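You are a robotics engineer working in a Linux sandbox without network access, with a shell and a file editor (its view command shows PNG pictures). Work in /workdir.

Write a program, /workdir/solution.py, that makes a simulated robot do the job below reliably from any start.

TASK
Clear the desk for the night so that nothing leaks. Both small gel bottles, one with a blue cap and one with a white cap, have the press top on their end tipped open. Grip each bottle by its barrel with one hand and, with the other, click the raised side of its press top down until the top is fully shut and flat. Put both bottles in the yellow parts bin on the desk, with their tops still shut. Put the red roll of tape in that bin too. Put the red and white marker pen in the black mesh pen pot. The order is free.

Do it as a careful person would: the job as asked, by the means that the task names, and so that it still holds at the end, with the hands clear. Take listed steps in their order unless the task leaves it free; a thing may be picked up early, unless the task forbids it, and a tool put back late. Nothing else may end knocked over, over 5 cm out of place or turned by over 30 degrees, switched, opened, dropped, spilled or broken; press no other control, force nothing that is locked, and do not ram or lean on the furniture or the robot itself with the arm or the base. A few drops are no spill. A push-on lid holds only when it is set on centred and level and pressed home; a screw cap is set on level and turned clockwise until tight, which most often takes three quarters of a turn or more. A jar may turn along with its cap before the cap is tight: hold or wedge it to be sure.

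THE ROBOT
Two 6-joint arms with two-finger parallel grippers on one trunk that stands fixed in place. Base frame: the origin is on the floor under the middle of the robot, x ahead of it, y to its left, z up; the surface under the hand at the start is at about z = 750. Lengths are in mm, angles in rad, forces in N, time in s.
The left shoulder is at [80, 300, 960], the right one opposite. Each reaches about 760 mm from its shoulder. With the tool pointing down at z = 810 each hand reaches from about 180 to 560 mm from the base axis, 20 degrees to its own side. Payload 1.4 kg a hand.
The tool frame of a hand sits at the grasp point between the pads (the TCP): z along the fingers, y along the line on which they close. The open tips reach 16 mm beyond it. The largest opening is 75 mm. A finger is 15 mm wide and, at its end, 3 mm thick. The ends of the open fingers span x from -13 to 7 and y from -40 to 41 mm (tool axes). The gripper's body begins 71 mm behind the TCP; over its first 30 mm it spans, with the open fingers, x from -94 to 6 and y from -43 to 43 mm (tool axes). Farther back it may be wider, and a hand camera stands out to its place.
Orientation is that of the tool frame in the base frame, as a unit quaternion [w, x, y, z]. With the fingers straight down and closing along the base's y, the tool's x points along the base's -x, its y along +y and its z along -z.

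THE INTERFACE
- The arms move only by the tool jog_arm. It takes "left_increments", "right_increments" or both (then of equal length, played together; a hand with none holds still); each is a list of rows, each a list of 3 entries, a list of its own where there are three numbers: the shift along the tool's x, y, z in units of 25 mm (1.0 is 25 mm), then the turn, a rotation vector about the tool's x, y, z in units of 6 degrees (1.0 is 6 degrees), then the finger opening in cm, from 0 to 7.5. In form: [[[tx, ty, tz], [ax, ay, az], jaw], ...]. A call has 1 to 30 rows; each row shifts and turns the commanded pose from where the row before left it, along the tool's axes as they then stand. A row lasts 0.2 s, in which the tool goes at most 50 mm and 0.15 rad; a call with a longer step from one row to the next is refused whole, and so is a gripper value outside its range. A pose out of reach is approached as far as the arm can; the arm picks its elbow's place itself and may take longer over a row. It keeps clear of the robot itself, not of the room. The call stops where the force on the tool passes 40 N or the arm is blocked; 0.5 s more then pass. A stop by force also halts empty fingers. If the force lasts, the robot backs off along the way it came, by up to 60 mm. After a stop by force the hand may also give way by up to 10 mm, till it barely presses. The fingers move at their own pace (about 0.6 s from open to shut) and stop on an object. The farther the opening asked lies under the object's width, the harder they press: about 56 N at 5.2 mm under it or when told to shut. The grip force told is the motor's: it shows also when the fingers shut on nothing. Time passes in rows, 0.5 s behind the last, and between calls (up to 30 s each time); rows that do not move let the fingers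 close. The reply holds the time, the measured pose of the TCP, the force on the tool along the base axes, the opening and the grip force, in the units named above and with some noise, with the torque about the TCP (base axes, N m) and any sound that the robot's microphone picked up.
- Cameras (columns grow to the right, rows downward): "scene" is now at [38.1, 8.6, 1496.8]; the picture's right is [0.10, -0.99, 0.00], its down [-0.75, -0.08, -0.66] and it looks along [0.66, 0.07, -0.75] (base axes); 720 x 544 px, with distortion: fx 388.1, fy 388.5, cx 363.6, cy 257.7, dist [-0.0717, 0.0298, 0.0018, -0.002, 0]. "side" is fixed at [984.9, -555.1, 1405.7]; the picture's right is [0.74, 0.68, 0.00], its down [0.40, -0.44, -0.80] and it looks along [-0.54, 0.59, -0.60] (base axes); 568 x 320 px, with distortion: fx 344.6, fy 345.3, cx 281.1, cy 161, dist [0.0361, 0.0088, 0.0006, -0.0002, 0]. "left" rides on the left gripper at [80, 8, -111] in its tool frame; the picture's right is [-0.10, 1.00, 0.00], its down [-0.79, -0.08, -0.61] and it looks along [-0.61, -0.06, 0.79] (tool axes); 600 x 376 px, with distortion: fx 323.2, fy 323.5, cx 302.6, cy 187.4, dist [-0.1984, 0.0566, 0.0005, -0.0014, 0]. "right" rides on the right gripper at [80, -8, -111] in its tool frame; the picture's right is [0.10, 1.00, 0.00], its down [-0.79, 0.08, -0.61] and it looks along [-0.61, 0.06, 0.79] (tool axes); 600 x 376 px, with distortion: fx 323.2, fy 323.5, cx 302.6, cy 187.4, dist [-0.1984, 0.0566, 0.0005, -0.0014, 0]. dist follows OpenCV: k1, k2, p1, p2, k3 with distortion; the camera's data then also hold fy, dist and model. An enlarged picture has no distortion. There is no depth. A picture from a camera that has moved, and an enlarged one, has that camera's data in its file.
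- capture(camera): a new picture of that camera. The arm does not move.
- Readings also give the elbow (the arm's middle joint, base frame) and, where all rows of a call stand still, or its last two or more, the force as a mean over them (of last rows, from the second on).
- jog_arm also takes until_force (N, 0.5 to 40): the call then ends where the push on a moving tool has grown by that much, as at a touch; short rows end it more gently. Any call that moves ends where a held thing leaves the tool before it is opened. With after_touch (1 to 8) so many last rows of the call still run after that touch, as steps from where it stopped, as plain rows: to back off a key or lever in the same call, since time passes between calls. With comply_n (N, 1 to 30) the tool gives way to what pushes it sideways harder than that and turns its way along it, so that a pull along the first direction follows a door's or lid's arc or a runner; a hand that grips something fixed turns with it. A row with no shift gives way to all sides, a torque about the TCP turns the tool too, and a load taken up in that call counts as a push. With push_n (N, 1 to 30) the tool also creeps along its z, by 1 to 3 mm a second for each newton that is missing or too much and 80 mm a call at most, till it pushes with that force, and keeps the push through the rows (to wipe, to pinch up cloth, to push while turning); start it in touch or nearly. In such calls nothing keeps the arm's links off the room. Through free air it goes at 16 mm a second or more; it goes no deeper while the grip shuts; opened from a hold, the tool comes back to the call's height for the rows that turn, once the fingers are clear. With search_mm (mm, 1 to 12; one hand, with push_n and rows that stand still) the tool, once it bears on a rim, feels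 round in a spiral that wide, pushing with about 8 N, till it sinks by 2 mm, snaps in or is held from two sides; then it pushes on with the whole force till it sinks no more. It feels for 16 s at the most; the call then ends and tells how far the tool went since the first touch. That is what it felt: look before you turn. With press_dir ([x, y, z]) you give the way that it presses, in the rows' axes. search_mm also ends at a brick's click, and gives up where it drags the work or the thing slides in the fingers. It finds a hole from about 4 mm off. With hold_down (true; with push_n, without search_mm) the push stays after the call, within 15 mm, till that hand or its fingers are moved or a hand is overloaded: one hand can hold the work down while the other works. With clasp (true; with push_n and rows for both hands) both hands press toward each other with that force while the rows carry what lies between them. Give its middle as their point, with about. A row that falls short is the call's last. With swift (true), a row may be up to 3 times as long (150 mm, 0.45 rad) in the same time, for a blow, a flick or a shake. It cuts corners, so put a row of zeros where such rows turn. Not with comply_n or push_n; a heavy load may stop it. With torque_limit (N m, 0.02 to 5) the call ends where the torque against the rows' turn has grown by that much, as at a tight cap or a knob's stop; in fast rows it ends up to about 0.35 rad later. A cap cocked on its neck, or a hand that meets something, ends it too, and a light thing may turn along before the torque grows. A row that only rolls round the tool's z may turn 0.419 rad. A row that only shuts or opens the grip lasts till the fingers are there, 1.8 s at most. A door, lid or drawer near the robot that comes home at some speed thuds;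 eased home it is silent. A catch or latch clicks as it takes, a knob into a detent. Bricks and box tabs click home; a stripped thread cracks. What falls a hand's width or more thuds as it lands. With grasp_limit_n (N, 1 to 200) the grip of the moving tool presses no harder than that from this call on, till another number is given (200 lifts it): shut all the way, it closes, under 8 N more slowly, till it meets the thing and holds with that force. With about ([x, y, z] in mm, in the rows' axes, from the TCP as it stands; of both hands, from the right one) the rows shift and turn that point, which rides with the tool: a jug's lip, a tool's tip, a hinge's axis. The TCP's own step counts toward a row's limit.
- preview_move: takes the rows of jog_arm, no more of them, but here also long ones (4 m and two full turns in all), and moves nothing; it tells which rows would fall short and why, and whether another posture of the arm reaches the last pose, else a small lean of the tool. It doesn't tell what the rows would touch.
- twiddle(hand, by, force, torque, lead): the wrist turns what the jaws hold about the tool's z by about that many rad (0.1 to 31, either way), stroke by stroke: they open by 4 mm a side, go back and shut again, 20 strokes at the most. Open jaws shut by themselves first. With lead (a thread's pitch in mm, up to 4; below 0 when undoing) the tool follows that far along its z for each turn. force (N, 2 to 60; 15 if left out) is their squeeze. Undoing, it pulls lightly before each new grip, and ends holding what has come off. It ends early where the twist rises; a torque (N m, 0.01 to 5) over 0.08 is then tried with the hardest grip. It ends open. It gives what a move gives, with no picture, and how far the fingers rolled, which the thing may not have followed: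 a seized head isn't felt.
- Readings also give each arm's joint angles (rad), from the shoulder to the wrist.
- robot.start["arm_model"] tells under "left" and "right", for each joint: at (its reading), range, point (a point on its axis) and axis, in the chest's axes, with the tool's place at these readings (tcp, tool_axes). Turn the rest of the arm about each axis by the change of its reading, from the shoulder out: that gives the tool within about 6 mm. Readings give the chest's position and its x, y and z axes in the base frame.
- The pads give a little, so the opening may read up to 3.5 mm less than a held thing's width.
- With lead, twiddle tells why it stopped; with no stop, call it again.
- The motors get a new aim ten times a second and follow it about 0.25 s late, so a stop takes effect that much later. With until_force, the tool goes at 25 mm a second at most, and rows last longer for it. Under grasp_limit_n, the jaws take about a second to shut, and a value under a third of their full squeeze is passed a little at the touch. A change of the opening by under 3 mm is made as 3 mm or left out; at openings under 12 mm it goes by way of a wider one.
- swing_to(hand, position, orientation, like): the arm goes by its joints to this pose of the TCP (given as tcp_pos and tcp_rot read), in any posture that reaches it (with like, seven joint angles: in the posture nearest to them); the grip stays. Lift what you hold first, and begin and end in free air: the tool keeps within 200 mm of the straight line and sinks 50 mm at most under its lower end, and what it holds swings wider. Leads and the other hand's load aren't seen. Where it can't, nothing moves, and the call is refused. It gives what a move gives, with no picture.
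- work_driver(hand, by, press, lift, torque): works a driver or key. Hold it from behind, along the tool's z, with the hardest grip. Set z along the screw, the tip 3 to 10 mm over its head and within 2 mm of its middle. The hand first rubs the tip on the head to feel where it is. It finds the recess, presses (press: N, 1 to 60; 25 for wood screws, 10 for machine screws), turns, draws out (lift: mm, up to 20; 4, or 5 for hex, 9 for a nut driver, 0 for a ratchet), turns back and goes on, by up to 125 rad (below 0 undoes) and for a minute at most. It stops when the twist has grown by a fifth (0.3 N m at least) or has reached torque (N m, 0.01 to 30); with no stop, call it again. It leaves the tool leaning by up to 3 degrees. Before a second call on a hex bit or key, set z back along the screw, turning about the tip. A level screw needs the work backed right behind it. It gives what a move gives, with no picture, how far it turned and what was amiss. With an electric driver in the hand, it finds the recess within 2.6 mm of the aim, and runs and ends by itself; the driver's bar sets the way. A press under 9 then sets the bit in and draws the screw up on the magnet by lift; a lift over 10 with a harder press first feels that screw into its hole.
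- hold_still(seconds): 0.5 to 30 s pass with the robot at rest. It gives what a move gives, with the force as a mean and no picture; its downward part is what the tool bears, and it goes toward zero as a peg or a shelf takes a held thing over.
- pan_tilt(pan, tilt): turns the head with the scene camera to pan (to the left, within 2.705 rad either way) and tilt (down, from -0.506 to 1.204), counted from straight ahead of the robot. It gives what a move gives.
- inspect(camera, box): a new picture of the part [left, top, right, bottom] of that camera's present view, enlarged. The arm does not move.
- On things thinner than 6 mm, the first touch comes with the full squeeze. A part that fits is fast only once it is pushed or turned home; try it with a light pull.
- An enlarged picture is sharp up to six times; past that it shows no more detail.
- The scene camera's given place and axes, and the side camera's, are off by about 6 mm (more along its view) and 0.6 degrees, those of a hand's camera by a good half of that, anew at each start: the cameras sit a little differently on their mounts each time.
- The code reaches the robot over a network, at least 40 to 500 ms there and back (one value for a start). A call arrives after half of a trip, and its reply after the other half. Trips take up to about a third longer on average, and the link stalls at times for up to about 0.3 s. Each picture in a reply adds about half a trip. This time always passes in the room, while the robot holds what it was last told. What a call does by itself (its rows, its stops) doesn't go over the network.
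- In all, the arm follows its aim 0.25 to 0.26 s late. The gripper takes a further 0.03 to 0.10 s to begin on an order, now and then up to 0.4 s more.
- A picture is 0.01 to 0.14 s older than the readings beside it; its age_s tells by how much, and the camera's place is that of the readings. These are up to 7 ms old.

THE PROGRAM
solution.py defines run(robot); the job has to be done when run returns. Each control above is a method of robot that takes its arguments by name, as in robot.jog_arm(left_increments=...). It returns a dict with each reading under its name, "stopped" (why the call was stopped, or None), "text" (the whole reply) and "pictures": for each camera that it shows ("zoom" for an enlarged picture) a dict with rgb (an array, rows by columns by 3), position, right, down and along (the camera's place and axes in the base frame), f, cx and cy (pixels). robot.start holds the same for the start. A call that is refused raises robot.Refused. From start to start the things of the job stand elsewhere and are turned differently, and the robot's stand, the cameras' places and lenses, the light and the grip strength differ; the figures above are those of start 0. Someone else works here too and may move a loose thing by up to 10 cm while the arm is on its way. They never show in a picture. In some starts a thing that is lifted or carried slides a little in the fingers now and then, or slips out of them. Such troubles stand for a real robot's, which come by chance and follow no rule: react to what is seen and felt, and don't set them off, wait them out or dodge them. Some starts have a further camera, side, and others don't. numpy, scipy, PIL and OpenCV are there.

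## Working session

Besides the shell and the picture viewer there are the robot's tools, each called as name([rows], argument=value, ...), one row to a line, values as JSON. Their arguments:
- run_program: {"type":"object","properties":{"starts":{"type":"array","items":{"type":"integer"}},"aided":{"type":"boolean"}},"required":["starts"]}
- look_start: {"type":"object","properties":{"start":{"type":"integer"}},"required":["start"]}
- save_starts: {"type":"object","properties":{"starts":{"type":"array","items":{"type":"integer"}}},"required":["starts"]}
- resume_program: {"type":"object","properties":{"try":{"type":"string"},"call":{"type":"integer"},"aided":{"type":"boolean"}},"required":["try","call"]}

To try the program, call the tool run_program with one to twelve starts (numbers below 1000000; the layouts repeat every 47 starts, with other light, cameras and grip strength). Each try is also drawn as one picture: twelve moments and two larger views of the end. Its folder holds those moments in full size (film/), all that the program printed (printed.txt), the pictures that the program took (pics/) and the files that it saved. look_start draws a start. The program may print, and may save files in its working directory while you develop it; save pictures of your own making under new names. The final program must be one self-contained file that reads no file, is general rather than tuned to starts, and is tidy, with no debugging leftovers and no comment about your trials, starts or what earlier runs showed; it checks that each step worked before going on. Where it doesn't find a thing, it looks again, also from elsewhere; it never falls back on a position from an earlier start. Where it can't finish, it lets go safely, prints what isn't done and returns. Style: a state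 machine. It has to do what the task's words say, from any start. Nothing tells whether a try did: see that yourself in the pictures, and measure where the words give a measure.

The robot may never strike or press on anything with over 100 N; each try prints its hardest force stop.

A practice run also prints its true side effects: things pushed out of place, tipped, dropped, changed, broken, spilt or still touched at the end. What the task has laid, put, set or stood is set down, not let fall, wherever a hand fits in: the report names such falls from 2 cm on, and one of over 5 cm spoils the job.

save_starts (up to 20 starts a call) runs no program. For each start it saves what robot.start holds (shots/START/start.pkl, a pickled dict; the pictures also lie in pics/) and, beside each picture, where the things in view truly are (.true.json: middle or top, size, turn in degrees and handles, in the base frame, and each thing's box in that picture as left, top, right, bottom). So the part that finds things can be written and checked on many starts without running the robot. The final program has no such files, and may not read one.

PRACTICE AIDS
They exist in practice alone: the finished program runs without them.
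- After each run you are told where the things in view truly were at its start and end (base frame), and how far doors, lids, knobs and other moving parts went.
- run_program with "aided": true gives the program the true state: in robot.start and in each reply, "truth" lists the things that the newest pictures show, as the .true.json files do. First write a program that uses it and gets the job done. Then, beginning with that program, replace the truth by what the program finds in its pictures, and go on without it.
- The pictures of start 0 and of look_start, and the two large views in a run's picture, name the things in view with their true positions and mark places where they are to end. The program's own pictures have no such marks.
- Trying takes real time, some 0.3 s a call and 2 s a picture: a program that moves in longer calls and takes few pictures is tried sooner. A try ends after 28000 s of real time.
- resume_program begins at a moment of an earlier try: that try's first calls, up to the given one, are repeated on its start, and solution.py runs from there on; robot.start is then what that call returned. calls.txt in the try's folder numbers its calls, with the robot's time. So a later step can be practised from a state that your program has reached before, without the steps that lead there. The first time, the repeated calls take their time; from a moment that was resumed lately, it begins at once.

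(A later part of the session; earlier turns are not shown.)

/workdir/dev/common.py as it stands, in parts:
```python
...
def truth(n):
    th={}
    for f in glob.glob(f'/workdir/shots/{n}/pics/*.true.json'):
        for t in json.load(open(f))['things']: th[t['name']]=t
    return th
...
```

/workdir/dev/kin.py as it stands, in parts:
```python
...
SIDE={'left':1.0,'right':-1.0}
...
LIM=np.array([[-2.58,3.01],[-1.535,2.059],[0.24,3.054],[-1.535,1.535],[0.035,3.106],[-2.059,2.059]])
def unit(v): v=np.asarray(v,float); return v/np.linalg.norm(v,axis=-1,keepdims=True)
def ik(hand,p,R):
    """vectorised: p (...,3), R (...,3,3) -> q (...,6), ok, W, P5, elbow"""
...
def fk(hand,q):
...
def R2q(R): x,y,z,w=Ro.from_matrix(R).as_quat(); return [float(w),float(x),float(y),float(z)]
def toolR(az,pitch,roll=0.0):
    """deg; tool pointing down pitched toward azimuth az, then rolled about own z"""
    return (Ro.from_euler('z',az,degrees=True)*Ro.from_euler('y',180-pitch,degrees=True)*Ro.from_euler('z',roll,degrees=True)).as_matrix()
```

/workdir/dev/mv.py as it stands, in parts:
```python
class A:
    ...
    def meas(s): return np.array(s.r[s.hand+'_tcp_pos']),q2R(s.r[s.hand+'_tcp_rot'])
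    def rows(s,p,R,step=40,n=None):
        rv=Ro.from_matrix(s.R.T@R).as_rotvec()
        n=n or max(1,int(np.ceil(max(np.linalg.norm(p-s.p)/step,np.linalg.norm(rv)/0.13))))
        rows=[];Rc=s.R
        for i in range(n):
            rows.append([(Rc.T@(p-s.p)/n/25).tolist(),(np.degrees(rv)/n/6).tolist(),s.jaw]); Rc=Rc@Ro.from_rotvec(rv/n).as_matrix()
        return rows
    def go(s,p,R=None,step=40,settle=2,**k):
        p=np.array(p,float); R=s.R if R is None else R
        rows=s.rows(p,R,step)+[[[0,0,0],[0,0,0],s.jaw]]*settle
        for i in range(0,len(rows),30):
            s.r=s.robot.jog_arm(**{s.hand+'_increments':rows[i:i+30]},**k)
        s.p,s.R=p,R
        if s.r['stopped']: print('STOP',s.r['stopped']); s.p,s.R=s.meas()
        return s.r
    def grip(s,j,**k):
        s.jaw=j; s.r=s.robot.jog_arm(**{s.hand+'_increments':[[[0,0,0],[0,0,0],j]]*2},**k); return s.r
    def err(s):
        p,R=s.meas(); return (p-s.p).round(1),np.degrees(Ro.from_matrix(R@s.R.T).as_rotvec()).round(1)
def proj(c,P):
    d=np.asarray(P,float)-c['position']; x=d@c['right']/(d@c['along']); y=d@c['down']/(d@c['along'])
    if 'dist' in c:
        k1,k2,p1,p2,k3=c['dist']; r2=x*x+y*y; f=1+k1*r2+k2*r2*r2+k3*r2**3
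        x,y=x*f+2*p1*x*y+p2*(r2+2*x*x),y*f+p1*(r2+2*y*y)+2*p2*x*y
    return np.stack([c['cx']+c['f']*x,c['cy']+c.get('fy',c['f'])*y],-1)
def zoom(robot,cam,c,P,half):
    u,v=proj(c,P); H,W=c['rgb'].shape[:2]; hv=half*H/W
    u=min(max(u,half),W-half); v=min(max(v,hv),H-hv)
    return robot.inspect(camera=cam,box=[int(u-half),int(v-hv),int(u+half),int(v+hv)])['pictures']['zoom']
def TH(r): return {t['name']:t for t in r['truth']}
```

View /workdir/view/a.png

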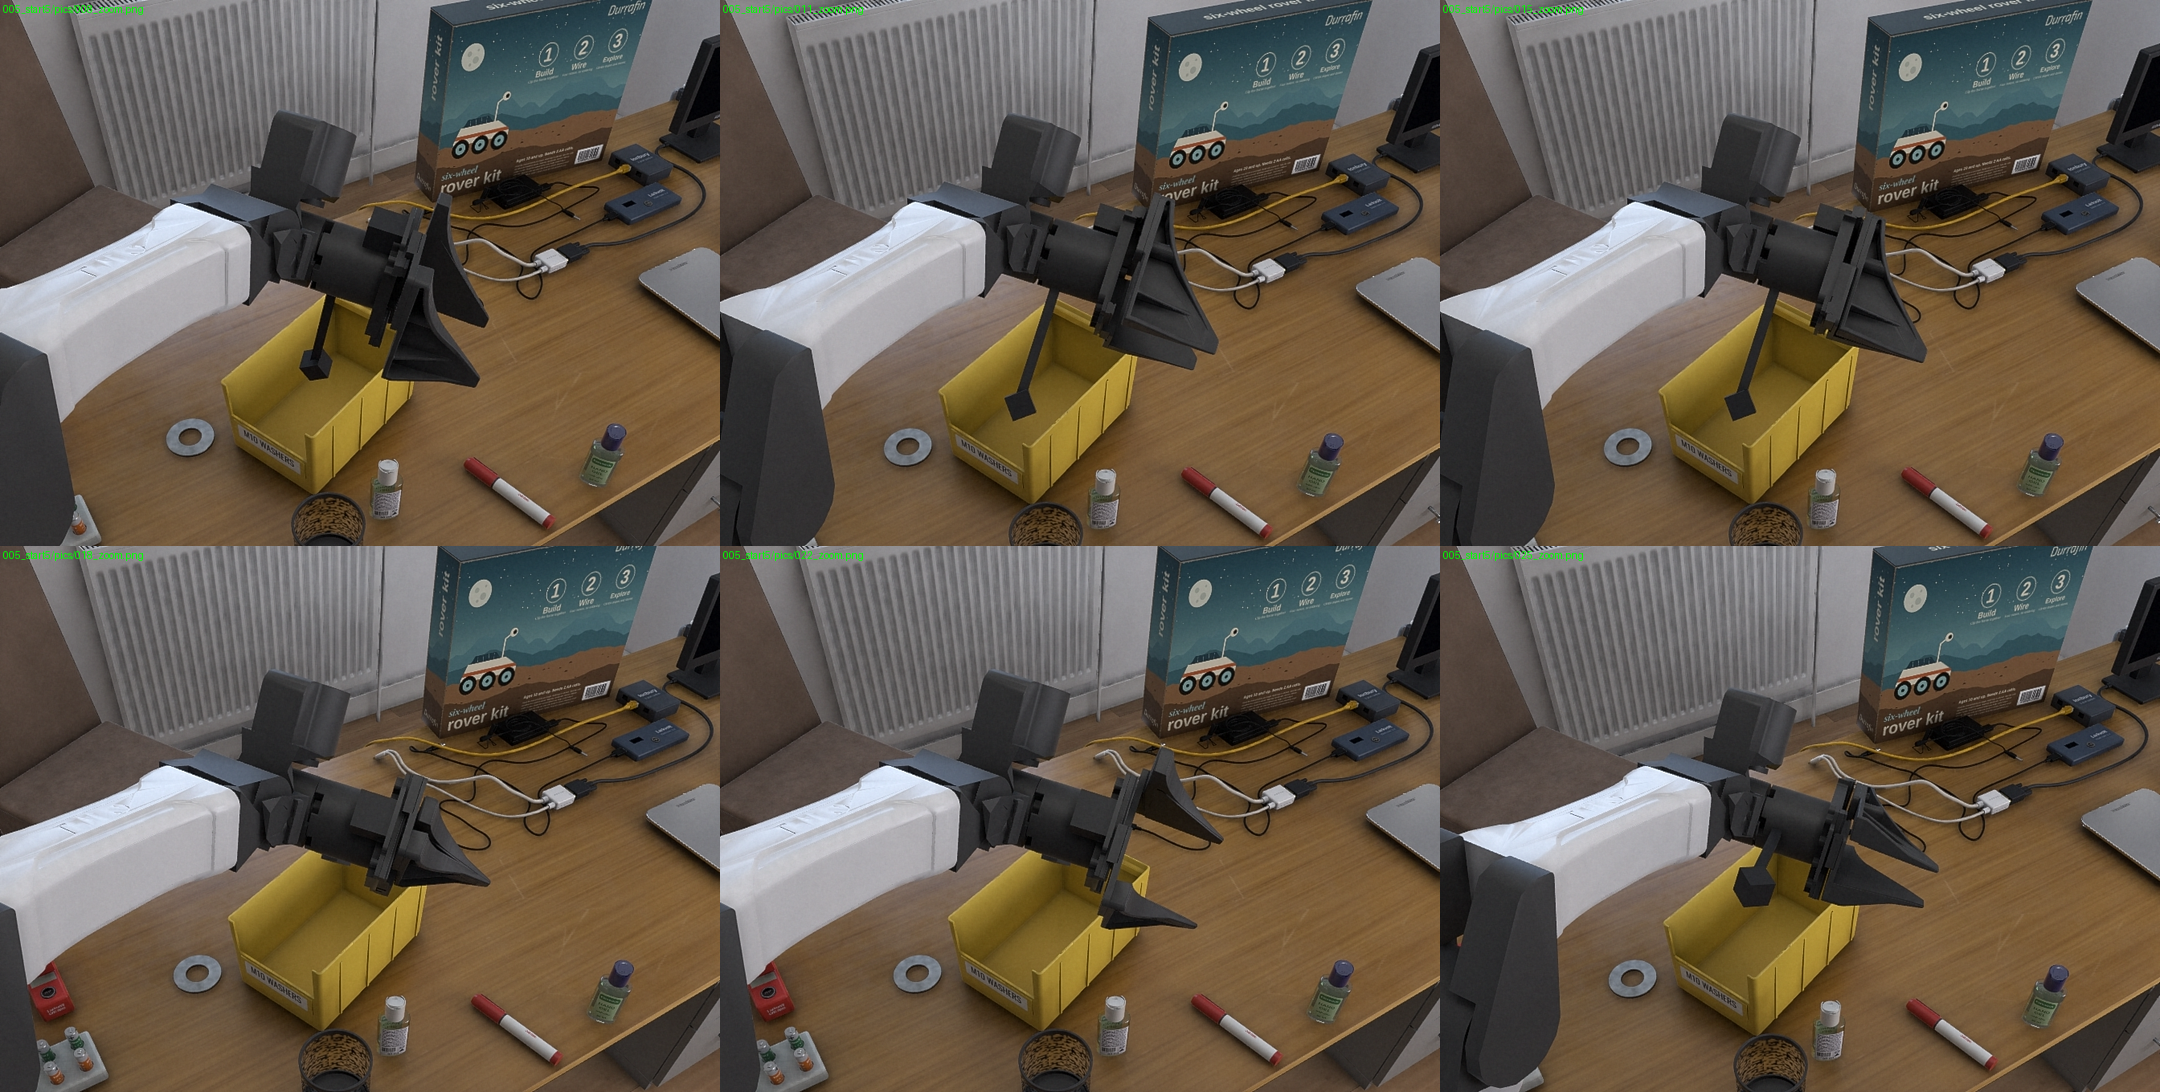

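```bash
cd /workdir; cat > dev/grid.py <<'E'
import sys,pickle,cv2; sys.path.insert(0,'/workdir/dev')
from kin import *
exec(open('/workdir/dev/mv.py').read())
D=pickle.load(open('runs/005_start5/hand.pkl','rb'))
outs=[]
for i,ax,off in ((2,0,0),(4,1,0),(3,1,0),(1,0,-40)):
    p,R,jaw,c=D[i]
    S=2.4
    a=np.arange(-130,130,1/S); zz=np.arange(-300,40,1/S)
    Z,Aa=np.meshgrid(zz,a)
    loc=np.zeros(Z.shape+(3,)); loc[...,2]=Z; loc[...,ax]=Aa; loc[...,1-ax]=off
    uv=proj(c,p+loc@R.T).astype(np.float32)
    im=cv2.remap(c['rgb'],uv[...,0],uv[...,1],cv2.INTER_CUBIC)
    im=(255*(im/255.)**0.6).astype(np.uint8)[...,::-1].copy()
    for v in range(-300,41,20):
        cv2.line(im,(int((v+300)*S),0),(int((v+300)*S),im.shape[0]),(0,255,0) if v==0 else (90,160,90),1); cv2.putText(im,str(v),(int((v+300)*S)-14,12),0,0.4,(0,0,255),1)
    for v in range(-120,121,20):
        cv2.line(im,(0,int((v+130)*S)),(im.shape[1],int((v+130)*S)),(0,255,0) if v==0 else (90,160,90),1); cv2.putText(im,str(v),(2,int((v+130)*S)),0,0.4,(0,0,255),1)
    print(i,'cam in tool',(R.T@(c['position']-p)).round())
    outs.append(im)
cv2.imwrite('view/a.png',np.vstack([np.hstack(outs[:2]),np.hstack(outs[2:])]))
E
python3 dev/grid.py
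```

```text
2 cam in tool [ 139. -577.  -70.]
4 cam in tool [-579. -154.  -67.]
3 cam in tool [-579. -154.  -67.]
1 cam in tool [ 138. -577.  -72.]
```

View /workdir/view/a.png

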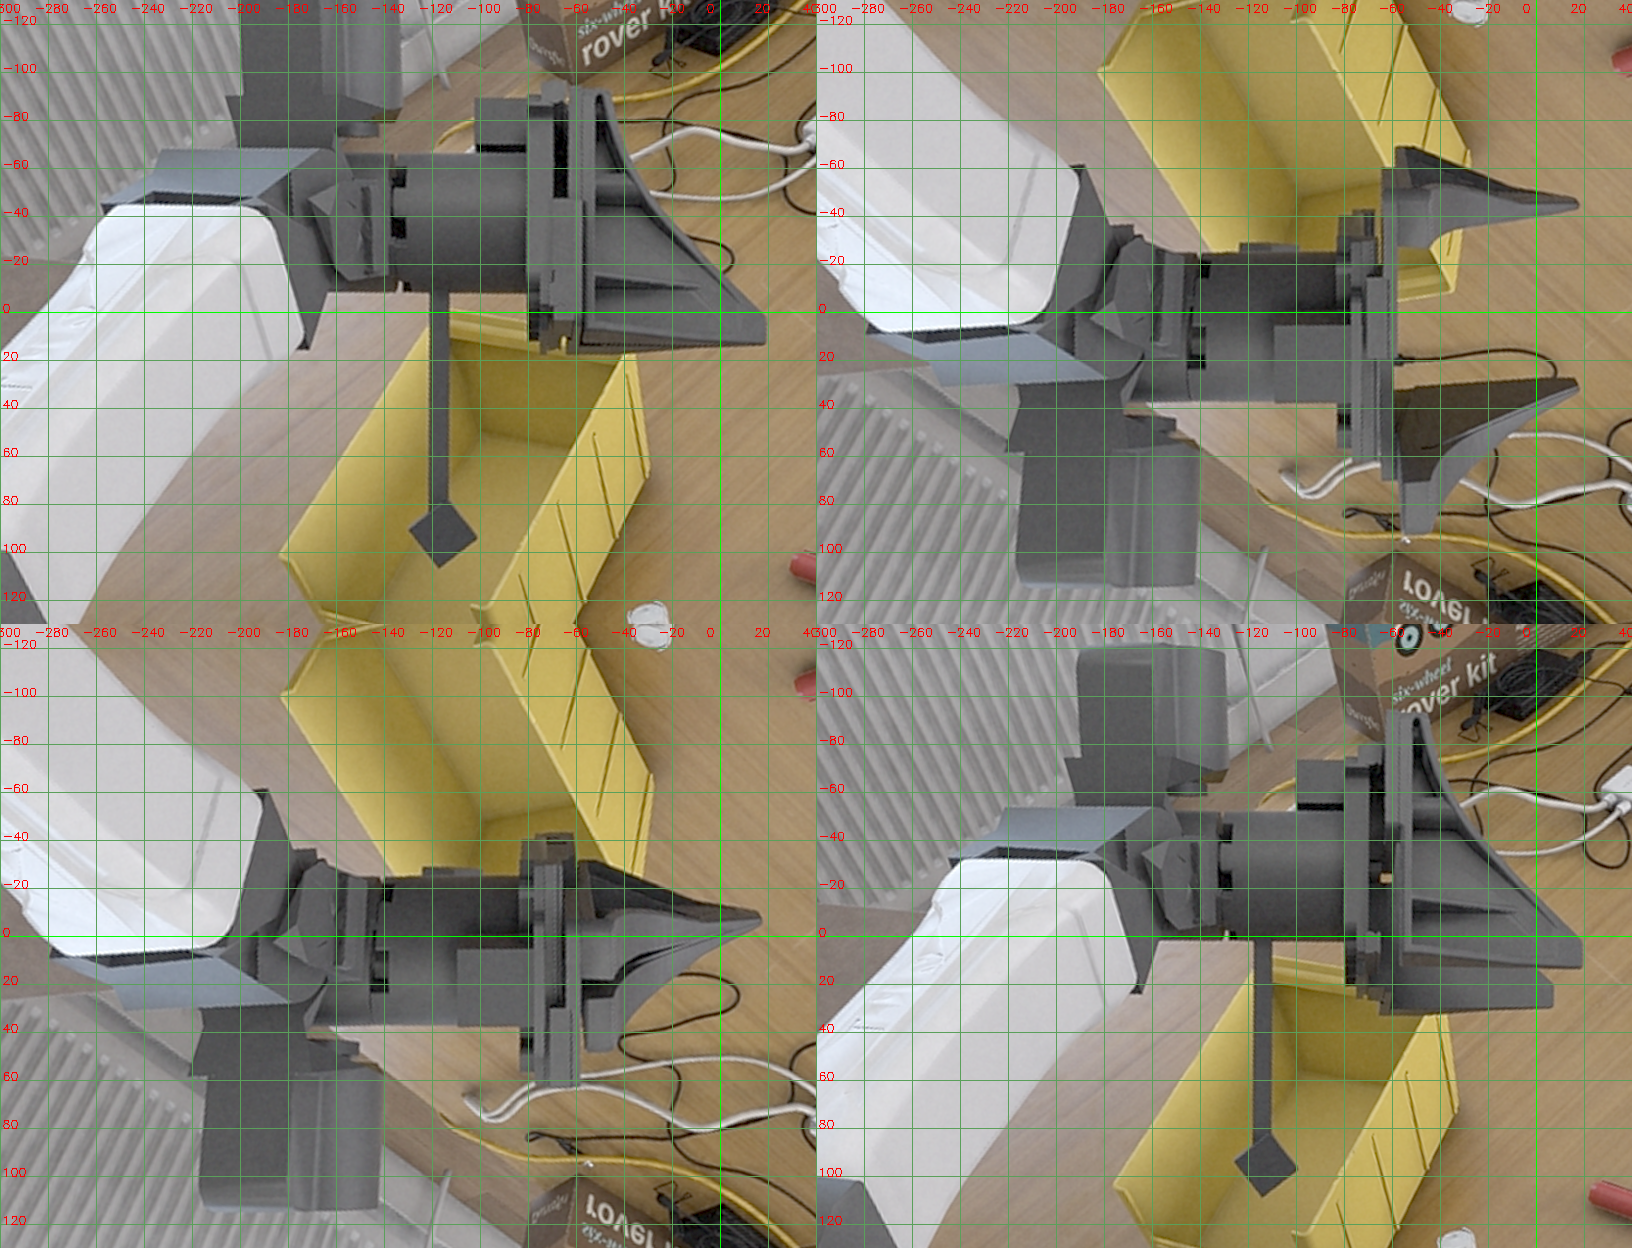

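```bash
cd /workdir
cat > dev/e3.py <<'E'
def run(robot):
    np.set_printoptions(precision=2,suppress=True)
    L,Rr=A(robot,'left'),A(robot,'right')
    th=TH(robot.start)
    def tt(n='insulating tape'):
        t=TH(robot.capture(camera='left')).get(n); return t and (t['centre'],t['yaw'],t['tilt'],t['foot_top_z'])
    t=np.array(th['insulating tape']['centre'])
    R=toolR(0,20)
    L.go(t+[0,0,70],R); print(L.err())
    L.go(t+[0,0,14],step=15); print(L.err()); robot.capture(camera='left')
    r=L.grip(0); print(r['left_grip_width'],r['left_gripper_force'],L.meas()[0],tt())
    r=L.go(t+[0,0,200]); print(L.meas()[0],tt())
    r=L.go([660,-50,930],toolR(-30,50)); print(L.meas()[0],L.err(),tt())
    r=L.go([670,-55,890],toolR(-30,55)); print(L.meas()[0],L.err(),tt())
    print(L.grip(7.5)['text'][-300:])
    print(tt())
    L.go([600,0,1000])
    L.go([450,250,1000],toolR(0,20))
    print(robot.preview_move(left_increments=L.rows(np.array([200,250,800.]),toolR(0,0),n=20))['text'])
E
cat dev/kin.py dev/mv.py dev/e3.py > solution.py
```

```text
(no output)
```

run_program(starts=[0], aided=true)

```text
start 0: the program ran to its end; ended at 20 s after 16 calls; force stops 0; side effects: tape was dropped, not set down; insulating tape was let fall 10 cm into its place; picture: runs/006_start0/film.png
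truly, at the start (base frame, mm): hand gel bottle middle [460.0, -241.0, 794.0], turned 152.0 degrees; blue press top middle [460.0, -241.0, 850.0], turned to 20.0 degrees (shut 0.0, open 20.0); parts bin middle [688.0, -98.0, 812.0], turned 123.0 degrees; nearly empty gel bottle middle [461.0, 109.0, 794.0], turned -15.0 degrees; white press top middle [461.0, 109.0, 850.0], turned to 20.0 degrees (shut 0.0, open 20.0); insulating tape middle [533.0, 287.0, 759.0], turned -173.0 degrees; marker pen middle [475.0, -59.0, 759.0], turned 53.0 degrees; pen pot middle [674.0, 137.0, 799.0], turned 102.0 degrees; gel bottle cap middle [460.0, -241.0, 836.0], turned 152.0 degrees; white gel bottle cap middle [461.0, 109.0, 836.0], turned -15.0 degrees; rechargeable battery middle [687.0, 379.0, 778.0], turned 95.0 degrees; rechargeable battery middle [687.0, 415.0, 778.0], turned 58.0 degrees; rechargeable battery middle [687.0, 451.0, 778.0], turned 21.0 degrees; battery rack middle [705.0, 415.0, 761.0], turned -90.0 degrees; rechargeable battery middle [723.0, 379.0, 778.0], turned -16.0 degrees; rechargeable battery middle [723.0, 415.0, 778.0], turned -53.0 degrees
truly, at the end (base frame, mm): hand gel bottle middle [460.0, -241.0, 794.0], turned 152.0 degrees; blue press top middle [460.0, -241.0, 850.0], turned to 20.0 degrees (shut 0.0, open 20.0); parts bin middle [688.0, -98.0, 812.0], turned 123.0 degrees; nearly empty gel bottle middle [461.0, 109.0, 794.0], turned -15.0 degrees; white press top middle [461.0, 109.0, 850.0], turned to 20.0 degrees (shut 0.0, open 20.0); insulating tape middle [656.0, 8.0, 759.0], turned 160.0 degrees; marker pen middle [475.0, -59.0, 759.0], turned 53.0 degrees; pen pot middle [674.0, 137.0, 799.0], turned 102.0 degrees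; gel bottle cap middle [460.0, -241.0, 836.0], turned 152.0 degrees; white gel bottle cap middle [461.0, 109.0, 836.0], turned -15.0 degrees; rechargeable battery middle [687.0, 379.0, 778.0], turned 95.0 degrees; rechargeable battery middle [687.0, 415.0, 778.0], turned 58.0 degrees; rechargeable battery middle [687.0, 451.0, 778.0], turned 21.0 degrees; rechargeable battery middle [723.0, 379.0, 778.0], turned -16.0 degrees; parts scale middle [580.0, -655.0, 759.0], turned -90.0 degrees; battery rack middle [705.0, 415.0, 761.0], turned -90.0 degrees
truly, parts that move: blue press top turns from 0 (shut) to 20 (open) degrees: 20 at the start, 20 to 20 on the way, 20 at the end; white press top turns from 0 (shut) to 20 (open) degrees: 20 at the start, 20 to 20 on the way, 20 at the end
(array([-2.7,  0.8,  2.5]), array([-0.1,  0.3, -0.1]))
(array([2.9, 0. , 6.5]), array([-0.1, -0.4, -0.2]))
59.2 56.0 [535.9 287.3 779.1] ([533.0, 289.0, 760.0], -173.0, 0, [750.0, 769.0])
[531.  287.3 952.2] ([529.0, 289.0, 931.0], -173.0, 2, [921.0, 942.0])
[633.9  14.4 939.1] (array([-26.1,  64.4,   9.1]), array([1.1, 5.4, 5.6])) ([642.0, 11.0, 919.0], 164.0, 24, [896.0, 942.0])
[637.5  12.  876.9] (array([-32.5,  67. , -13.1]), array([2.3, 7.6, 5.6])) ([645.0, 10.0, 856.0], 165.0, 26, [832.0, 880.0])
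nt angles: [0.007, 0.468, 0.0, 1.627, 1.04, 1.578, -0.003]
right_elbow: [199.1, -299.0, 1195.8]
left joints allow a turn about the tool's z of: [2.094, -1.92]
chest position: [-0.0, -0.1, 960.1]
chest axes: [[1.0, 0.0, 0.0], [0.0, 1.0, 0.0], [0.0, 0.0, 1.0]]
head pan, tilt: [0.103, 0.85]
heard: thud
([656.0, 8.0, 759.0], 160.0, 0, [750.0, 769.0])
left hand would fall short: row 16, 17, 18, 19, 20 (row 16: the arm would meet the robot's body; short by 14.0 mm and 0.017 rad; no clear posture reaches the last pose from here)
```

```bash
cd /workdir
cat > dev/e3.py <<'E'
def run(robot):
    np.set_printoptions(precision=2,suppress=True)
    L,Rr=A(robot,'left'),A(robot,'right')
    th=TH(robot.start)
    def tt(n='insulating tape'):
        t=TH(robot.capture(camera='left')).get(n); return t and (t['centre'],t['yaw'],t['tilt'],t['foot_top_z'])
    t=np.array(th['insulating tape']['centre'])
    R=toolR(0,0)
    L.go(t+[0,0,70],R); print(L.err())
    L.go(t+[0,0,12],step=15); print(L.err()); robot.capture(camera='left')
    r=L.grip(0); print(r['left_grip_width'],r['left_gripper_force'],L.meas()[0],tt())
    r=L.go(t+[0,0,150]); print(L.meas()[0],tt())
    r=L.go([500,200,1020],toolR(-10,55))
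    b=np.array(th['parts bin']['centre'])
    r=L.go([b[0]-10,b[1],930],toolR(-10,60)); print(L.meas()[0],L.err(),tt())
    r=L.go([b[0]-10,b[1],880],toolR(-10,60),step=15); print(L.meas()[0],L.err(),tt())
    print(L.grip(7.5)['text'][-30:])
    L.go([b[0]-10,b[1],930])
    print(tt())
    L.go([500,200,1020])
E
cat dev/kin.py dev/mv.py dev/e3.py > solution.py
```

```text
(no output)
```

run_program(starts=[22], aided=true)

```text
start 22: the program ran to its end; ended at 20 s after 16 calls; force stops 0; side effects: tape was dropped, not set down; insulating tape was let fall 10 cm into its place; picture: runs/007_start22/film.png
truly, at the start (base frame, mm): hand gel bottle middle [687.0, -127.0, 794.0], turned 120.0 degrees; blue press top middle [687.0, -126.0, 850.0], turned to 20.0 degrees (shut 0.0, open 20.0); parts bin middle [727.0, 167.0, 812.0], turned -52.0 degrees; nearly empty gel bottle middle [545.0, 166.0, 794.0], turned 8.0 degrees; white press top middle [545.0, 166.0, 850.0], turned to 20.0 degrees (shut 0.0, open 20.0); insulating tape middle [380.0, 241.0, 759.0], turned 46.0 degrees; marker pen middle [485.0, -6.0, 759.0], turned -177.0 degrees; pen pot middle [631.0, 359.0, 799.0], turned -28.0 degrees; rechargeable battery middle [359.0, 471.0, 778.0], turned 140.0 degrees; white gel bottle cap middle [545.0, 166.0, 836.0], turned 8.0 degrees; rechargeable battery middle [385.0, 496.0, 778.0], turned 29.0 degrees; rechargeable battery middle [334.0, 496.0, 778.0], turned 103.0 degrees; battery rack middle [346.0, 509.0, 761.0], turned -45.0 degrees; rechargeable battery middle [359.0, 522.0, 778.0], turned -8.0 degrees; rechargeable battery middle [308.0, 522.0, 778.0], turned 66.0 degrees; test button middle [442.0, 562.0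, 786.0], slid to -0.0 (shut 0.0, open 2.0)
truly, at the end (base frame, mm): hand gel bottle middle [687.0, -127.0, 794.0], turned 120.0 degrees; blue press top middle [687.0, -126.0, 850.0], turned to 20.0 degrees (shut 0.0, open 20.0); parts bin middle [727.0, 167.0, 812.0], turned -52.0 degrees; nearly empty gel bottle middle [545.0, 166.0, 794.0], turned 8.0 degrees; white press top middle [545.0, 166.0, 850.0], turned to 20.0 degrees (shut 0.0, open 20.0); insulating tape middle [757.0, 159.0, 763.0], turned 36.0 degrees; marker pen middle [485.0, -6.0, 759.0], turned -177.0 degrees; pen pot middle [631.0, 359.0, 799.0], turned -28.0 degrees; white gel bottle cap middle [545.0, 166.0, 836.0], turned 8.0 degrees; gel bottle cap middle [687.0, -127.0, 836.0], turned 120.0 degrees; rechargeable battery middle [359.0, 471.0, 778.0], turned 140.0 degrees; rechargeable battery middle [385.0, 496.0, 778.0], turned 29.0 degrees; large steel washer middle [629.0, 488.0, 752.0], turned -45.0 degrees; rechargeable battery middle [334.0, 496.0, 778.0], turned 103.0 degrees; rechargeable battery middle [359.0, 522.0, 778.0], turned -8.0 degrees; battery rack middle [346.0, 509.0, 761.0], turned -45.0 degrees
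truly, parts that move: blue press top turns from 0 (shut) to 20 (open) degrees: 20 at the start, 20 to 20 on the way, 20 at the end; white press top turns from 0 (shut) to 20 (open) degrees: 20 at the start, 20 to 20 on the way, 20 at the end; test button slides from 0 (shut) to 2 (open) mm: -0 at the start, -0 to -0 on the way, -0 at the end
(array([2.3, 1.5, 4.7]), array([ 0. , -0.8, -0.3]))
(array([2.8, 1. , 4.9]), array([ 0. , -0.8, -0.2]))
59.1 56.8 [381.8 241.9 775.2] ([379.0, 243.0, 760.0], 46.0, 0, [750.0, 769.0])
[379.1 242.5 904.2] ([376.0, 244.0, 888.0], 46.0, 1, [878.0, 899.0])
[713.  165.7 933.4] (array([-4. , -1.3,  3.4]), array([-0.1,  0. ,  0.1])) ([724.0, 164.0, 916.0], 54.0, 59, [873.0, 958.0])
[716.  165.5 888.2] (array([-1. , -1.5,  8.2]), array([-0.1,  0. ,  0.1])) ([727.0, 164.0, 871.0], 54.0, 59, [828.0, 913.0])
lt: [0.372, 0.948]
heard: thud
([757.0, 159.0, 763.0], 36.0, 0, [754.0, 773.0])
```

```bash
cd /workdir
cat > dev/feas.py <<'E'
import sys; sys.path.insert(0,'/workdir/dev')
from kin import *; from common import *
def handpts(jaw):
    P=[]
    for z,x0,t in ((16,-6,3),(8,-13,6),(0,-21,9),(-10,-31,13),(-20,-41,17),(-30,-52,24),(-38,-64,31),(-46,-94,36),(-58,-94,36)):
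        for x in np.linspace(7,x0,max(2,int((7-x0)/12)+2)):
            for s in (1,-1):
                P.append((x,s*(jaw/2+t),z)); P.append((x,s*jaw/2,z))
    for z in (-62,-71,-80):
        for x in np.linspace(-94,6,9):
            for y in (-43,43): P.append((x,y,z))
        for y in np.linspace(-43,43,8):
            for x in (-94,6): P.append((x,y,z))
    for z in np.arange(-92,-170,-14):
        for a in np.arange(0,6.28,0.5): P.append((-44+30*np.cos(a),30*np.sin(a),z))
    for x in np.arange(-10,80,8): P.append((x,8,-111)); P.append((x,8,-121))
    for d in ((14,0,0),(-14,0,0),(0,0,14),(0,0,-14)):
        for y in (-2,18): P.append((86+d[0],y,-116+d[2]))
    return np.array(P,float)
def box(p,c,h):
    d=np.abs(p-c)-h
    return np.linalg.norm(np.maximum(d,0),axis=-1)+np.minimum(d.max(-1),0)
def binsdf(p):
    a=p.copy(); a[...,0]=np.abs(a[...,0])
    return np.minimum(np.minimum(box(a,np.array([73,0,812.5]),np.array([2,117.5,62.5])),box(a,np.array([0,115.5,812.5]),np.array([75,2,62.5]))),np.minimum(box(a,np.array([0,-115.5,785]),np.array([75,2,35])),p[...,2]-754))
def qok(q,m=0.03): return ((q>LIM[:,0]+m)&(q<LIM[:,1]-m)).all(-1)
rng=np.random.default_rng(0)
def best(n,jaw,ext,wall,shift=0):
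    t=truth(n); b=t['parts bin']; c=np.array(b['centre'][:2]+[0.]); Rb=Ro.from_euler('z',b['yaw'],degrees=True).as_matrix()
    H=handpts(jaw); res=[]
    for hand in ('left','right'):
        sh=np.array([60,300*SIDE[hand],0]); u=unit(c-sh); cc=c-shift*u; az0=np.degrees(np.arctan2(u[1],u[0]))
        def ev(X):
            p=np.c_[X[:,0],X[:,1],X[:,2]]@Rb.T+cc
            R=Ro.from_euler('ZYZ',np.c_[X[:,3],180-X[:,4],X[:,5]],degrees=True).as_matrix()
            tcp=p-ext*R[:,:,2]
            q,D=ik(hand,tcp,R); ok=qok(q,0.0)&(D<513)&(np.abs(X[:,0])<71-wall)&(np.abs(X[:,1])<113-wall)
            sc=np.full(len(X),9999.)
            if ok.any():
                P=np.einsum('nij,kj->nki',R[ok],H)+tcp[ok,None]
                cl=binsdf((P-cc)@Rb).min(1)
                sc[ok]=X[ok,2]+np.maximum(0,6-cl)*30
            return sc
        lo=np.array([-60,-100,763,az0-60,0,-150]);hi=np.array([60,100,900,az0+60,85,150])
        X=rng.uniform(lo,hi,(6000,6)); sc=ev(X)
        if sc.min()>9000: res.append((999,hand,None)); continue
        for it in range(14):
            i=np.argsort(sc)[:40]; X,sc=X[i],sc[i]
            Y=np.clip(np.repeat(X,12,0)+rng.normal(0,1,(480,6))*(hi-lo)*0.08*0.83**it,lo,hi)
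            X=np.vstack([X,Y]); sc=np.r_[sc,ev(Y)]
        i=sc.argmin(); res.append((sc[i],hand,X[i].round()))
    return min(res,key=lambda r:r[0])
if __name__=='__main__':
  for n in range(47):
    a=best(n,24,14,25); b=best(n,66,14,31); c=best(n,24,14,25,45)
    print(n,'wallgrip %.0f %s'%a[:2],a[2] is not None and a[2][3:],'| outer %.0f'%b[0],'| shift45 %.0f'%c[0],flush=True)
E
time python3 dev/feas.py
```

```text
0 wallgrip 769 right [23. 55. 10.] | outer 790 | shift45 766
1 wallgrip 807 left [-11.  55. -32.] | outer 815 | shift45 778
2 wallgrip 853 left [-14.  67.  24.] | outer 857 | shift45 812
3 wallgrip 768 left [-6. 21. 59.] | outer 774 | shift45 763
4 wallgrip 792 left [  5.  42. -43.] | outer 800 | shift45 775
5 wallgrip 763 left [-27.   9.   1.] | outer 771 | shift45 763
6 wallgrip 831 left [  8.  70. -19.] | outer 836 | shift45 801
7 wallgrip 766 left [-46.  44.  -0.] | outer 783 | shift45 765
8 wallgrip 793 right [ 42.  63. -20.] | outer 800 | shift45 768
9 wallgrip 826 left [-35.  68.  22.] | outer 836 | shift45 798
10 wallgrip 794 left [-13.  46.  46.] | outer 813 | shift45 773
11 wallgrip 767 right [38. 52. -1.] | outer 789 | shift45 766
12 wallgrip 766 left [-19.  33.  -1.] | outer 778 | shift45 764
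13 wallgrip 816 left [16. 62. -9.] | outer 823 | shift45 789
14 wallgrip 803 left [-5. 56.  2.] | outer 798 | shift45 770
15 wallgrip 786 left [ 10.  61. -17.] | outer 822 | shift45 767
16 wallgrip 789 right [14. 58.  3.] | outer 829 | shift45 767
17 wallgrip 820 left [-28.  64.  29.] | outer 835 | shift45 792
18 wallgrip 767 right [20. 48.  0.] | outer 790 | shift45 766
19 wallgrip 859 left [-6. 68. -3.] | outer 859 | shift45 804
20 wallgrip 787 left [  3.  58. -20.] | outer 814 | shift45 767
21 wallgrip 819 left [-27.  65.   1.] | outer 827 | shift45 789
22 wallgrip 769 left [-11.  43. -15.] | outer 783 | shift45 766
23 wallgrip 825 left [-19.  59.  33.] | outer 831 | shift45 784
24 wallgrip 786 right [18. 43. 17.] | outer 799 | shift45 776
25 wallgrip 798 left [ 15.  45. -49.] | outer 808 | shift45 772
26 wallgrip 767 left [-56.  46.   2.] | outer 772 | shift45 764
27 wallgrip 765 left [-29.  28.   1.] | outer 782 | shift45 763
28 wallgrip 788 left [-18.  45.  21.] | outer 793 | shift45 773
29 wallgrip 767 left [-23.  44.   0.] | outer 783 | shift45 765
30 wallgrip 818 left [-16.  59.  43.] | outer 827 | shift45 794
31 wallgrip 767 left [15. 47. -3.] | outer 787 | shift45 766
32 wallgrip 794 left [  9.  40. -53.] | outer 803 | shift45 770
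33 wallgrip 835 left [ 12.  72. -29.] | outer 841 | shift45 800
34 wallgrip 766 right [ 5. 40. -0.] | outer 784 | shift45 765
35 wallgrip 767 right [33. 46. -0.] | outer 792 | shift45 766
36 wallgrip 767 left [-13.  45.  -2.] | outer 787 | shift45 765
37 wallgrip 767 right [13. 48. -0.] | outer 799 | shift45 766
38 wallgrip 771 left [-21.  26.  -1.] | outer 780 | shift45 766
39 wallgrip 802 left [-3. 64. 15.] | outer 833 | shift45 771
40 wallgrip 768 left [-27.  45.   7.] | outer 776 | shift45 766
41 wallgrip 854 left [ -2.  61. -11.] | outer 847 | shift45 805
42 wallgrip 773 left [-22.  50.  29.] | outer 800 | shift45 767
43 wallgrip 863 left [-12.  70.  -0.] | outer 863 | shift45 815
44 wallgrip 795 left [ 3. 59. 22.] | outer 822 | shift45 767
45 wallgrip 793 left [ 4. 48. -9.] | outer 802 | shift45 769
46 wallgrip 835 left [-6. 67. 36.] | outer 845 | shift45 801
real	4m48.865s
user	4m23.223s
sys	0m25.650s
```

```bash
cd /workdir
cat > dev/e4.py <<'E'
import pickle,time
def run(robot):
    np.set_printoptions(precision=2,suppress=True)
    t0=time.time()
    arms={h:A(robot,h) for h in SIDE}
    out={'scene':[], 'hand':[]}
    for h,a in arms.items(): a.go([380,400*SIDE[h],1060],toolR(15*SIDE[h],35))
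    robot.pan_tilt(pan=0.15,tilt=0.95)
    r=robot.capture(camera='scene'); c=r['pictures']['scene']; th=TH(r); out['truth']=th; out['scene'].append(('full',c,th))
    r=robot.inspect(camera='scene',box=[150,90,590,422]); out['scene'].append(('wide',r['pictures']['zoom'],TH(r)))
    names=['hand gel bottle','nearly empty gel bottle','marker pen','insulating tape','pen pot','parts bin']
    for n in names:
        out['scene'].append((n,zoom(robot,'scene',c,th[n]['centre'],95 if 'bin' in n else 60),None))
    rng=np.random.default_rng(int(th['pen pot']['centre'][0]))
    for h,a in arms.items():
        k=0
        for it in range(5000):
            n=names[k%6]; tgt=np.array(th[n]['centre'])
            if it%300==299: k+=1
            R=toolR(rng.uniform(-120,120),rng.uniform(0,60),rng.uniform(-180,180))
            al=R@np.array([-0.61,0,0.79])
            cam=tgt-unit(al+rng.normal(0,0.12,3))*rng.uniform(180,330)
            p=cam-R@np.array([80,0,-111])
            q,D=ik(h,p,R)
            pts=p+np.array([[0,0,16],[-94,45,-46],[-94,-45,-46],[100,0,-116]])@R.T
            if D>505 or not((q>LIM[:,0]+.08)&(q<LIM[:,1]-.08)).all() or pts[:,2].min()<905 or pts[:,0].min()<300 or p[1]*SIDE[h]<-60: continue
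            a.go(a.p+[0,0,0],settle=0)
            q0,_=ik(h,a.p,a.R); N=int(np.abs(q-q0).max()/0.07)+2
            path=[fk(h,q0+(q-q0)*s) for s in np.linspace(0,1,N)[1:]]
            if min((pp+np.array([[0,0,16],[-94,45,-46],[-94,-45,-46],[100,0,-116]])@RR.T)[:,2].min() for pp,RR in path)<895: continue
            rows=[]
            for pp,RR in path: rows+=a.rows(pp,RR); a.p,a.R=pp,RR
            rows+=[[[0,0,0],[0,0,0],7.5]]*3
            for i in range(0,len(rows),30): a.r=robot.jog_arm(**{h+'_increments':rows[i:i+30]})
            if np.linalg.norm(a.err()[0])>15: print('short',a.err()); a.p,a.R=a.meas()
            r=robot.capture(camera=h); pc=r['pictures'][h]
            z=zoom(robot,h,pc,tgt,130 if 'bin' not in n else 280)
            out['hand'].append(dict(hand=h,name=n,read={k_:v for k_,v in a.r.items() if k_.startswith(h)},cmd=(a.p,a.R),pic=pc,truth=TH(r),zoom=z))
            k+=1
            if len([o for o in out['hand'] if o['hand']==h])>=12: break
        a.go(a.p+[0,0,40]); a.r=robot.swing_to(hand=h,position=[380,400*SIDE[h],1060],orientation=R2q(toolR(15*SIDE[h],35)))
    pickle.dump(out,open('data.pkl','wb'))
    print(time.time()-t0,time.process_time())
E
cat dev/kin.py dev/mv.py dev/e4.py > solution.py
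```

```text
(no output)
```

run_program(starts=[3,12,43], aided=true)

```text
start 3: the program ran to its end; ended at 163 s after 117 calls; force stops 0; side effects: none; picture: runs/008_start3/film.png
truly, at the start (base frame, mm): hand gel bottle middle [556.0, -57.0, 794.0], turned 2.0 degrees; blue press top middle [556.0, -57.0, 850.0], turned to 20.0 degrees (shut 0.0, open 20.0); parts bin middle [645.0, 83.0, 812.0], turned 36.0 degrees; nearly empty gel bottle middle [396.0, 164.0, 794.0], turned -28.0 degrees; white press top middle [396.0, 164.0, 850.0], turned to 20.0 degrees (shut 0.0, open 20.0); insulating tape middle [296.0, 132.0, 759.0], turned -15.0 degrees; marker pen middle [410.0, 48.0, 759.0], turned -23.0 degrees; pen pot middle [571.0, 296.0, 799.0], turned 171.0 degrees; white gel bottle cap middle [396.0, 164.0, 836.0], turned -28.0 degrees; rechargeable battery middle [359.0, 400.0, 778.0], turned 140.0 degrees; rechargeable battery middle [385.0, 426.0, 778.0], turned 29.0 degrees; rechargeable battery middle [334.0, 426.0, 778.0], turned 103.0 degrees; rechargeable battery middle [359.0, 451.0, 778.0], turned -8.0 degrees; battery rack middle [346.0, 438.0, 761.0], turned -45.0 degrees; rechargeable battery middle [308.0, 451.0, 778.0], turned 66.0 degrees; rechargeable battery middle [334.0, 477.0, 778.0], turned -45.0 degrees
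truly, at the end (base frame, mm): hand gel bottle middle [556.0, -57.0, 794.0], turned 2.0 degrees; blue press top middle [556.0, -57.0, 850.0], turned to 20.0 degrees (shut 0.0, open 20.0); parts bin middle [645.0, 83.0, 812.0], turned 36.0 degrees; nearly empty gel bottle middle [396.0, 164.0, 794.0], turned -28.0 degrees; white press top middle [396.0, 164.0, 850.0], turned to 20.0 degrees (shut 0.0, open 20.0); insulating tape middle [296.0, 132.0, 759.0], turned -15.0 degrees; marker pen middle [410.0, 48.0, 759.0], turned -23.0 degrees; pen pot middle [649.0, 358.0, 799.0], turned 170.0 degrees; rechargeable battery middle [359.0, 400.0, 778.0], turned 140.0 degrees; rechargeable battery middle [385.0, 426.0, 778.0], turned 29.0 degrees; rechargeable battery middle [334.0, 426.0, 778.0], turned 103.0 degrees; rechargeable battery middle [359.0, 451.0, 778.0], turned -8.0 degrees; rechargeable battery middle [308.0, 451.0, 778.0], turned 66.0 degrees; rechargeable battery middle [334.0, 477.0, 778.0], turned -45.0 degrees; test button middle [442.0, 491.0, 786.0], slid to -0.0 (shut 0.0, open 2.0); battery rack middle [346.0, 438.0, 761.0], turned -45.0 degrees
truly, parts that move: blue press top turns from 0 (shut) to 20 (open) degrees: 20 at the start, 20 to 20 on the way, 20 at the end; white press top turns from 0 (shut) to 20 (open) degrees: 20 at the start, 20 to 20 on the way, 20 at the end; test button slides from 0 (shut) to 2 (open) mm: -0 at the start, -0 to -0 on the way, -0 at the end; battery tester lid turns from 0 (shut) to 125 (open) degrees: -0 at the start, -0 to -0 on the way, -0 at the end
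261.9513638019562 3.800545085

start 12: the program ran to its end; ended at 167 s after 129 calls; force stops 0; side effects: none; picture: runs/008_start12/film.png
truly, at the start (base frame, mm): hand gel bottle middle [678.0, -110.0, 794.0], turned -117.0 degrees; blue press top middle [678.0, -110.0, 850.0], turned to 20.0 degrees (shut 0.0, open 20.0); parts bin middle [688.0, 115.0, 812.0], turned -129.0 degrees; nearly empty gel bottle middle [488.0, -31.0, 794.0], turned -65.0 degrees; white press top middle [488.0, -31.0, 850.0], turned to 20.0 degrees (shut 0.0, open 20.0); insulating tape middle [297.0, 93.0, 759.0], turned -167.0 degrees; marker pen middle [583.0, -222.0, 759.0], turned -36.0 degrees; pen pot middle [518.0, 66.0, 799.0], turned -44.0 degrees; rechargeable battery middle [395.0, 365.0, 778.0], turned 140.0 degrees; rechargeable battery middle [420.0, 390.0, 778.0], turned 29.0 degrees; rechargeable battery middle [369.0, 390.0, 778.0], turned 103.0 degrees; rechargeable battery middle [395.0, 416.0, 778.0], turned -8.0 degrees; battery rack middle [382.0, 403.0, 761.0], turned -45.0 degrees; rechargeable battery middle [344.0, 416.0, 778.0], turned 66.0 degrees; rechargeable battery middle [369.0, 441.0, 778.0], turned -45.0 degrees; test button middle [477.0, 456.0, 786.0], slid to -0.0 (shut 0.0, open 2.0)
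truly, at the end (base frame, mm): hand gel bottle middle [678.0, -110.0, 794.0], turned -117.0 degrees; blue press top middle [678.0, -110.0, 850.0], turned to 20.0 degrees (shut 0.0, open 20.0); parts bin middle [688.0, 115.0, 812.0], turned -129.0 degrees; nearly empty gel bottle middle [488.0, -31.0, 794.0], turned -65.0 degrees; white press top middle [488.0, -31.0, 850.0], turned to 20.0 degrees (shut 0.0, open 20.0); insulating tape middle [297.0, 93.0, 759.0], turned -167.0 degrees; marker pen middle [583.0, -222.0, 759.0], turned -36.0 degrees; pen pot middle [518.0, 66.0, 799.0], turned -44.0 degrees; rechargeable battery middle [369.0, 390.0, 778.0], turned 103.0 degrees; rechargeable battery middle [395.0, 416.0, 778.0], turned -8.0 degrees; rechargeable battery middle [395.0, 365.0, 778.0], turned 140.0 degrees; rechargeable battery middle [344.0, 416.0, 778.0], turned 66.0 degrees; rechargeable battery middle [420.0, 390.0, 778.0], turned 29.0 degrees; rechargeable battery middle [369.0, 441.0, 778.0], turned -45.0 degrees; test button middle [477.0, 456.0, 786.0], slid to -0.0 (shut 0.0, open 2.0); battery rack middle [382.0, 403.0, 761.0], turned -45.0 degrees
truly, parts that move: blue press top turns from 0 (shut) to 20 (open) degrees: 20 at the start, 20 to 20 on the way, 20 at the end; white press top turns from 0 (shut) to 20 (open) degrees: 20 at the start, 20 to 20 on the way, 20 at the end; test button slides from 0 (shut) to 2 (open) mm: -0 at the start, -0 to -0 on the way, -0 at the end; battery tester lid turns from 0 (shut) to 125 (open) degrees: -0 at the start, -0 to -0 on the way, -0 at the end
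270.6807689666748 3.853728036

start 43: the program ran to its end; ended at 117 s after 80 calls; force stops 0; side effects: none; picture: runs/008_start43/film.png
truly, at the start (base frame, mm): hand gel bottle middle [722.0, -159.0, 794.0], turned -114.0 degrees; blue press top middle [722.0, -159.0, 850.0], turned to 20.0 degrees (shut 0.0, open 20.0); parts bin middle [803.0, 146.0, 812.0], turned -12.0 degrees; nearly empty gel bottle middle [564.0, 16.0, 794.0], turned 60.0 degrees; white press top middle [564.0, 15.0, 850.0], turned to 20.0 degrees (shut 0.0, open 20.0); insulating tape middle [458.0, 76.0, 759.0], turned -120.0 degrees; marker pen middle [623.0, -97.0, 759.0], turned 7.0 degrees; pen pot middle [656.0, 260.0, 799.0], turned 37.0 degrees; rechargeable battery middle [359.0, 330.0, 778.0], turned 140.0 degrees; rechargeable battery middle [385.0, 355.0, 778.0], turned 29.0 degrees; rechargeable battery middle [334.0, 355.0, 778.0], turned 103.0 degrees; rechargeable battery middle [359.0, 380.0, 778.0], turned -8.0 degrees; battery rack middle [346.0, 368.0, 761.0], turned -45.0 degrees; rechargeable battery middle [308.0, 380.0, 778.0], turned 66.0 degrees; test button middle [442.0, 421.0, 786.0], slid to -0.0 (shut 0.0, open 2.0); rechargeable battery middle [334.0, 406.0, 778.0], turned -45.0 degrees
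truly, at the end (base frame, mm): hand gel bottle middle [722.0, -159.0, 794.0], turned -114.0 degrees; blue press top middle [722.0, -159.0, 850.0], turned to 20.0 degrees (shut 0.0, open 20.0); parts bin middle [803.0, 146.0, 812.0], turned -12.0 degrees; nearly empty gel bottle middle [564.0, 16.0, 794.0], turned 60.0 degrees; white press top middle [564.0, 15.0, 850.0], turned to 20.0 degrees (shut 0.0, open 20.0); insulating tape middle [458.0, 76.0, 759.0], turned -120.0 degrees; marker pen middle [623.0, -97.0, 759.0], turned 7.0 degrees; pen pot middle [656.0, 260.0, 799.0], turned 37.0 degrees; battery tester lid middle [478.0, 457.0, 806.0], turned to -0.0 degrees (shut 0.0, open 125.0); test button middle [442.0, 421.0, 786.0], slid to -0.0 (shut 0.0, open 2.0); rechargeable battery middle [359.0, 380.0, 778.0], turned -8.0 degrees; rechargeable battery middle [385.0, 355.0, 778.0], turned 29.0 degrees; rechargeable battery middle [334.0, 406.0, 778.0], turned -45.0 degrees; rechargeable battery middle [334.0, 355.0, 778.0], turned 103.0 degrees; battery charger lid middle [380.0, 542.0, 807.0], turned to -0.0 degrees (shut 0.0, open 125.0); rechargeable battery middle [359.0, 330.0, 778.0], turned 140.0 degrees
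truly, parts that move: blue press top turns from 0 (shut) to 20 (open) degrees: 20 at the start, 20 to 20 on the way, 20 at the end; white press top turns from 0 (shut) to 20 (open) degrees: 20 at the start, 20 to 20 on the way, 20 at the end; test button slides from 0 (shut) to 2 (open) mm: -0 at the start, -0 to -0 on the way, -0 at the end; battery tester lid turns from 0 (shut) to 125 (open) degrees: -0 at the start, -0 to -0 on the way, -0 at the end; battery charger lid turns from 0 (shut) to 125 (open) degrees: -0 at the start, -0 to -0 on the way, -0 at the end
180.9358184337616 5.244655566
```

```bash
ls /workdir/runs; df -h /workdir | tail -1
```

```text
004_start0
005_start5
006_start0
007_start22
008_start12
008_start3
008_start43
/dev/vda        252G  1.8G   80G   3% /
```

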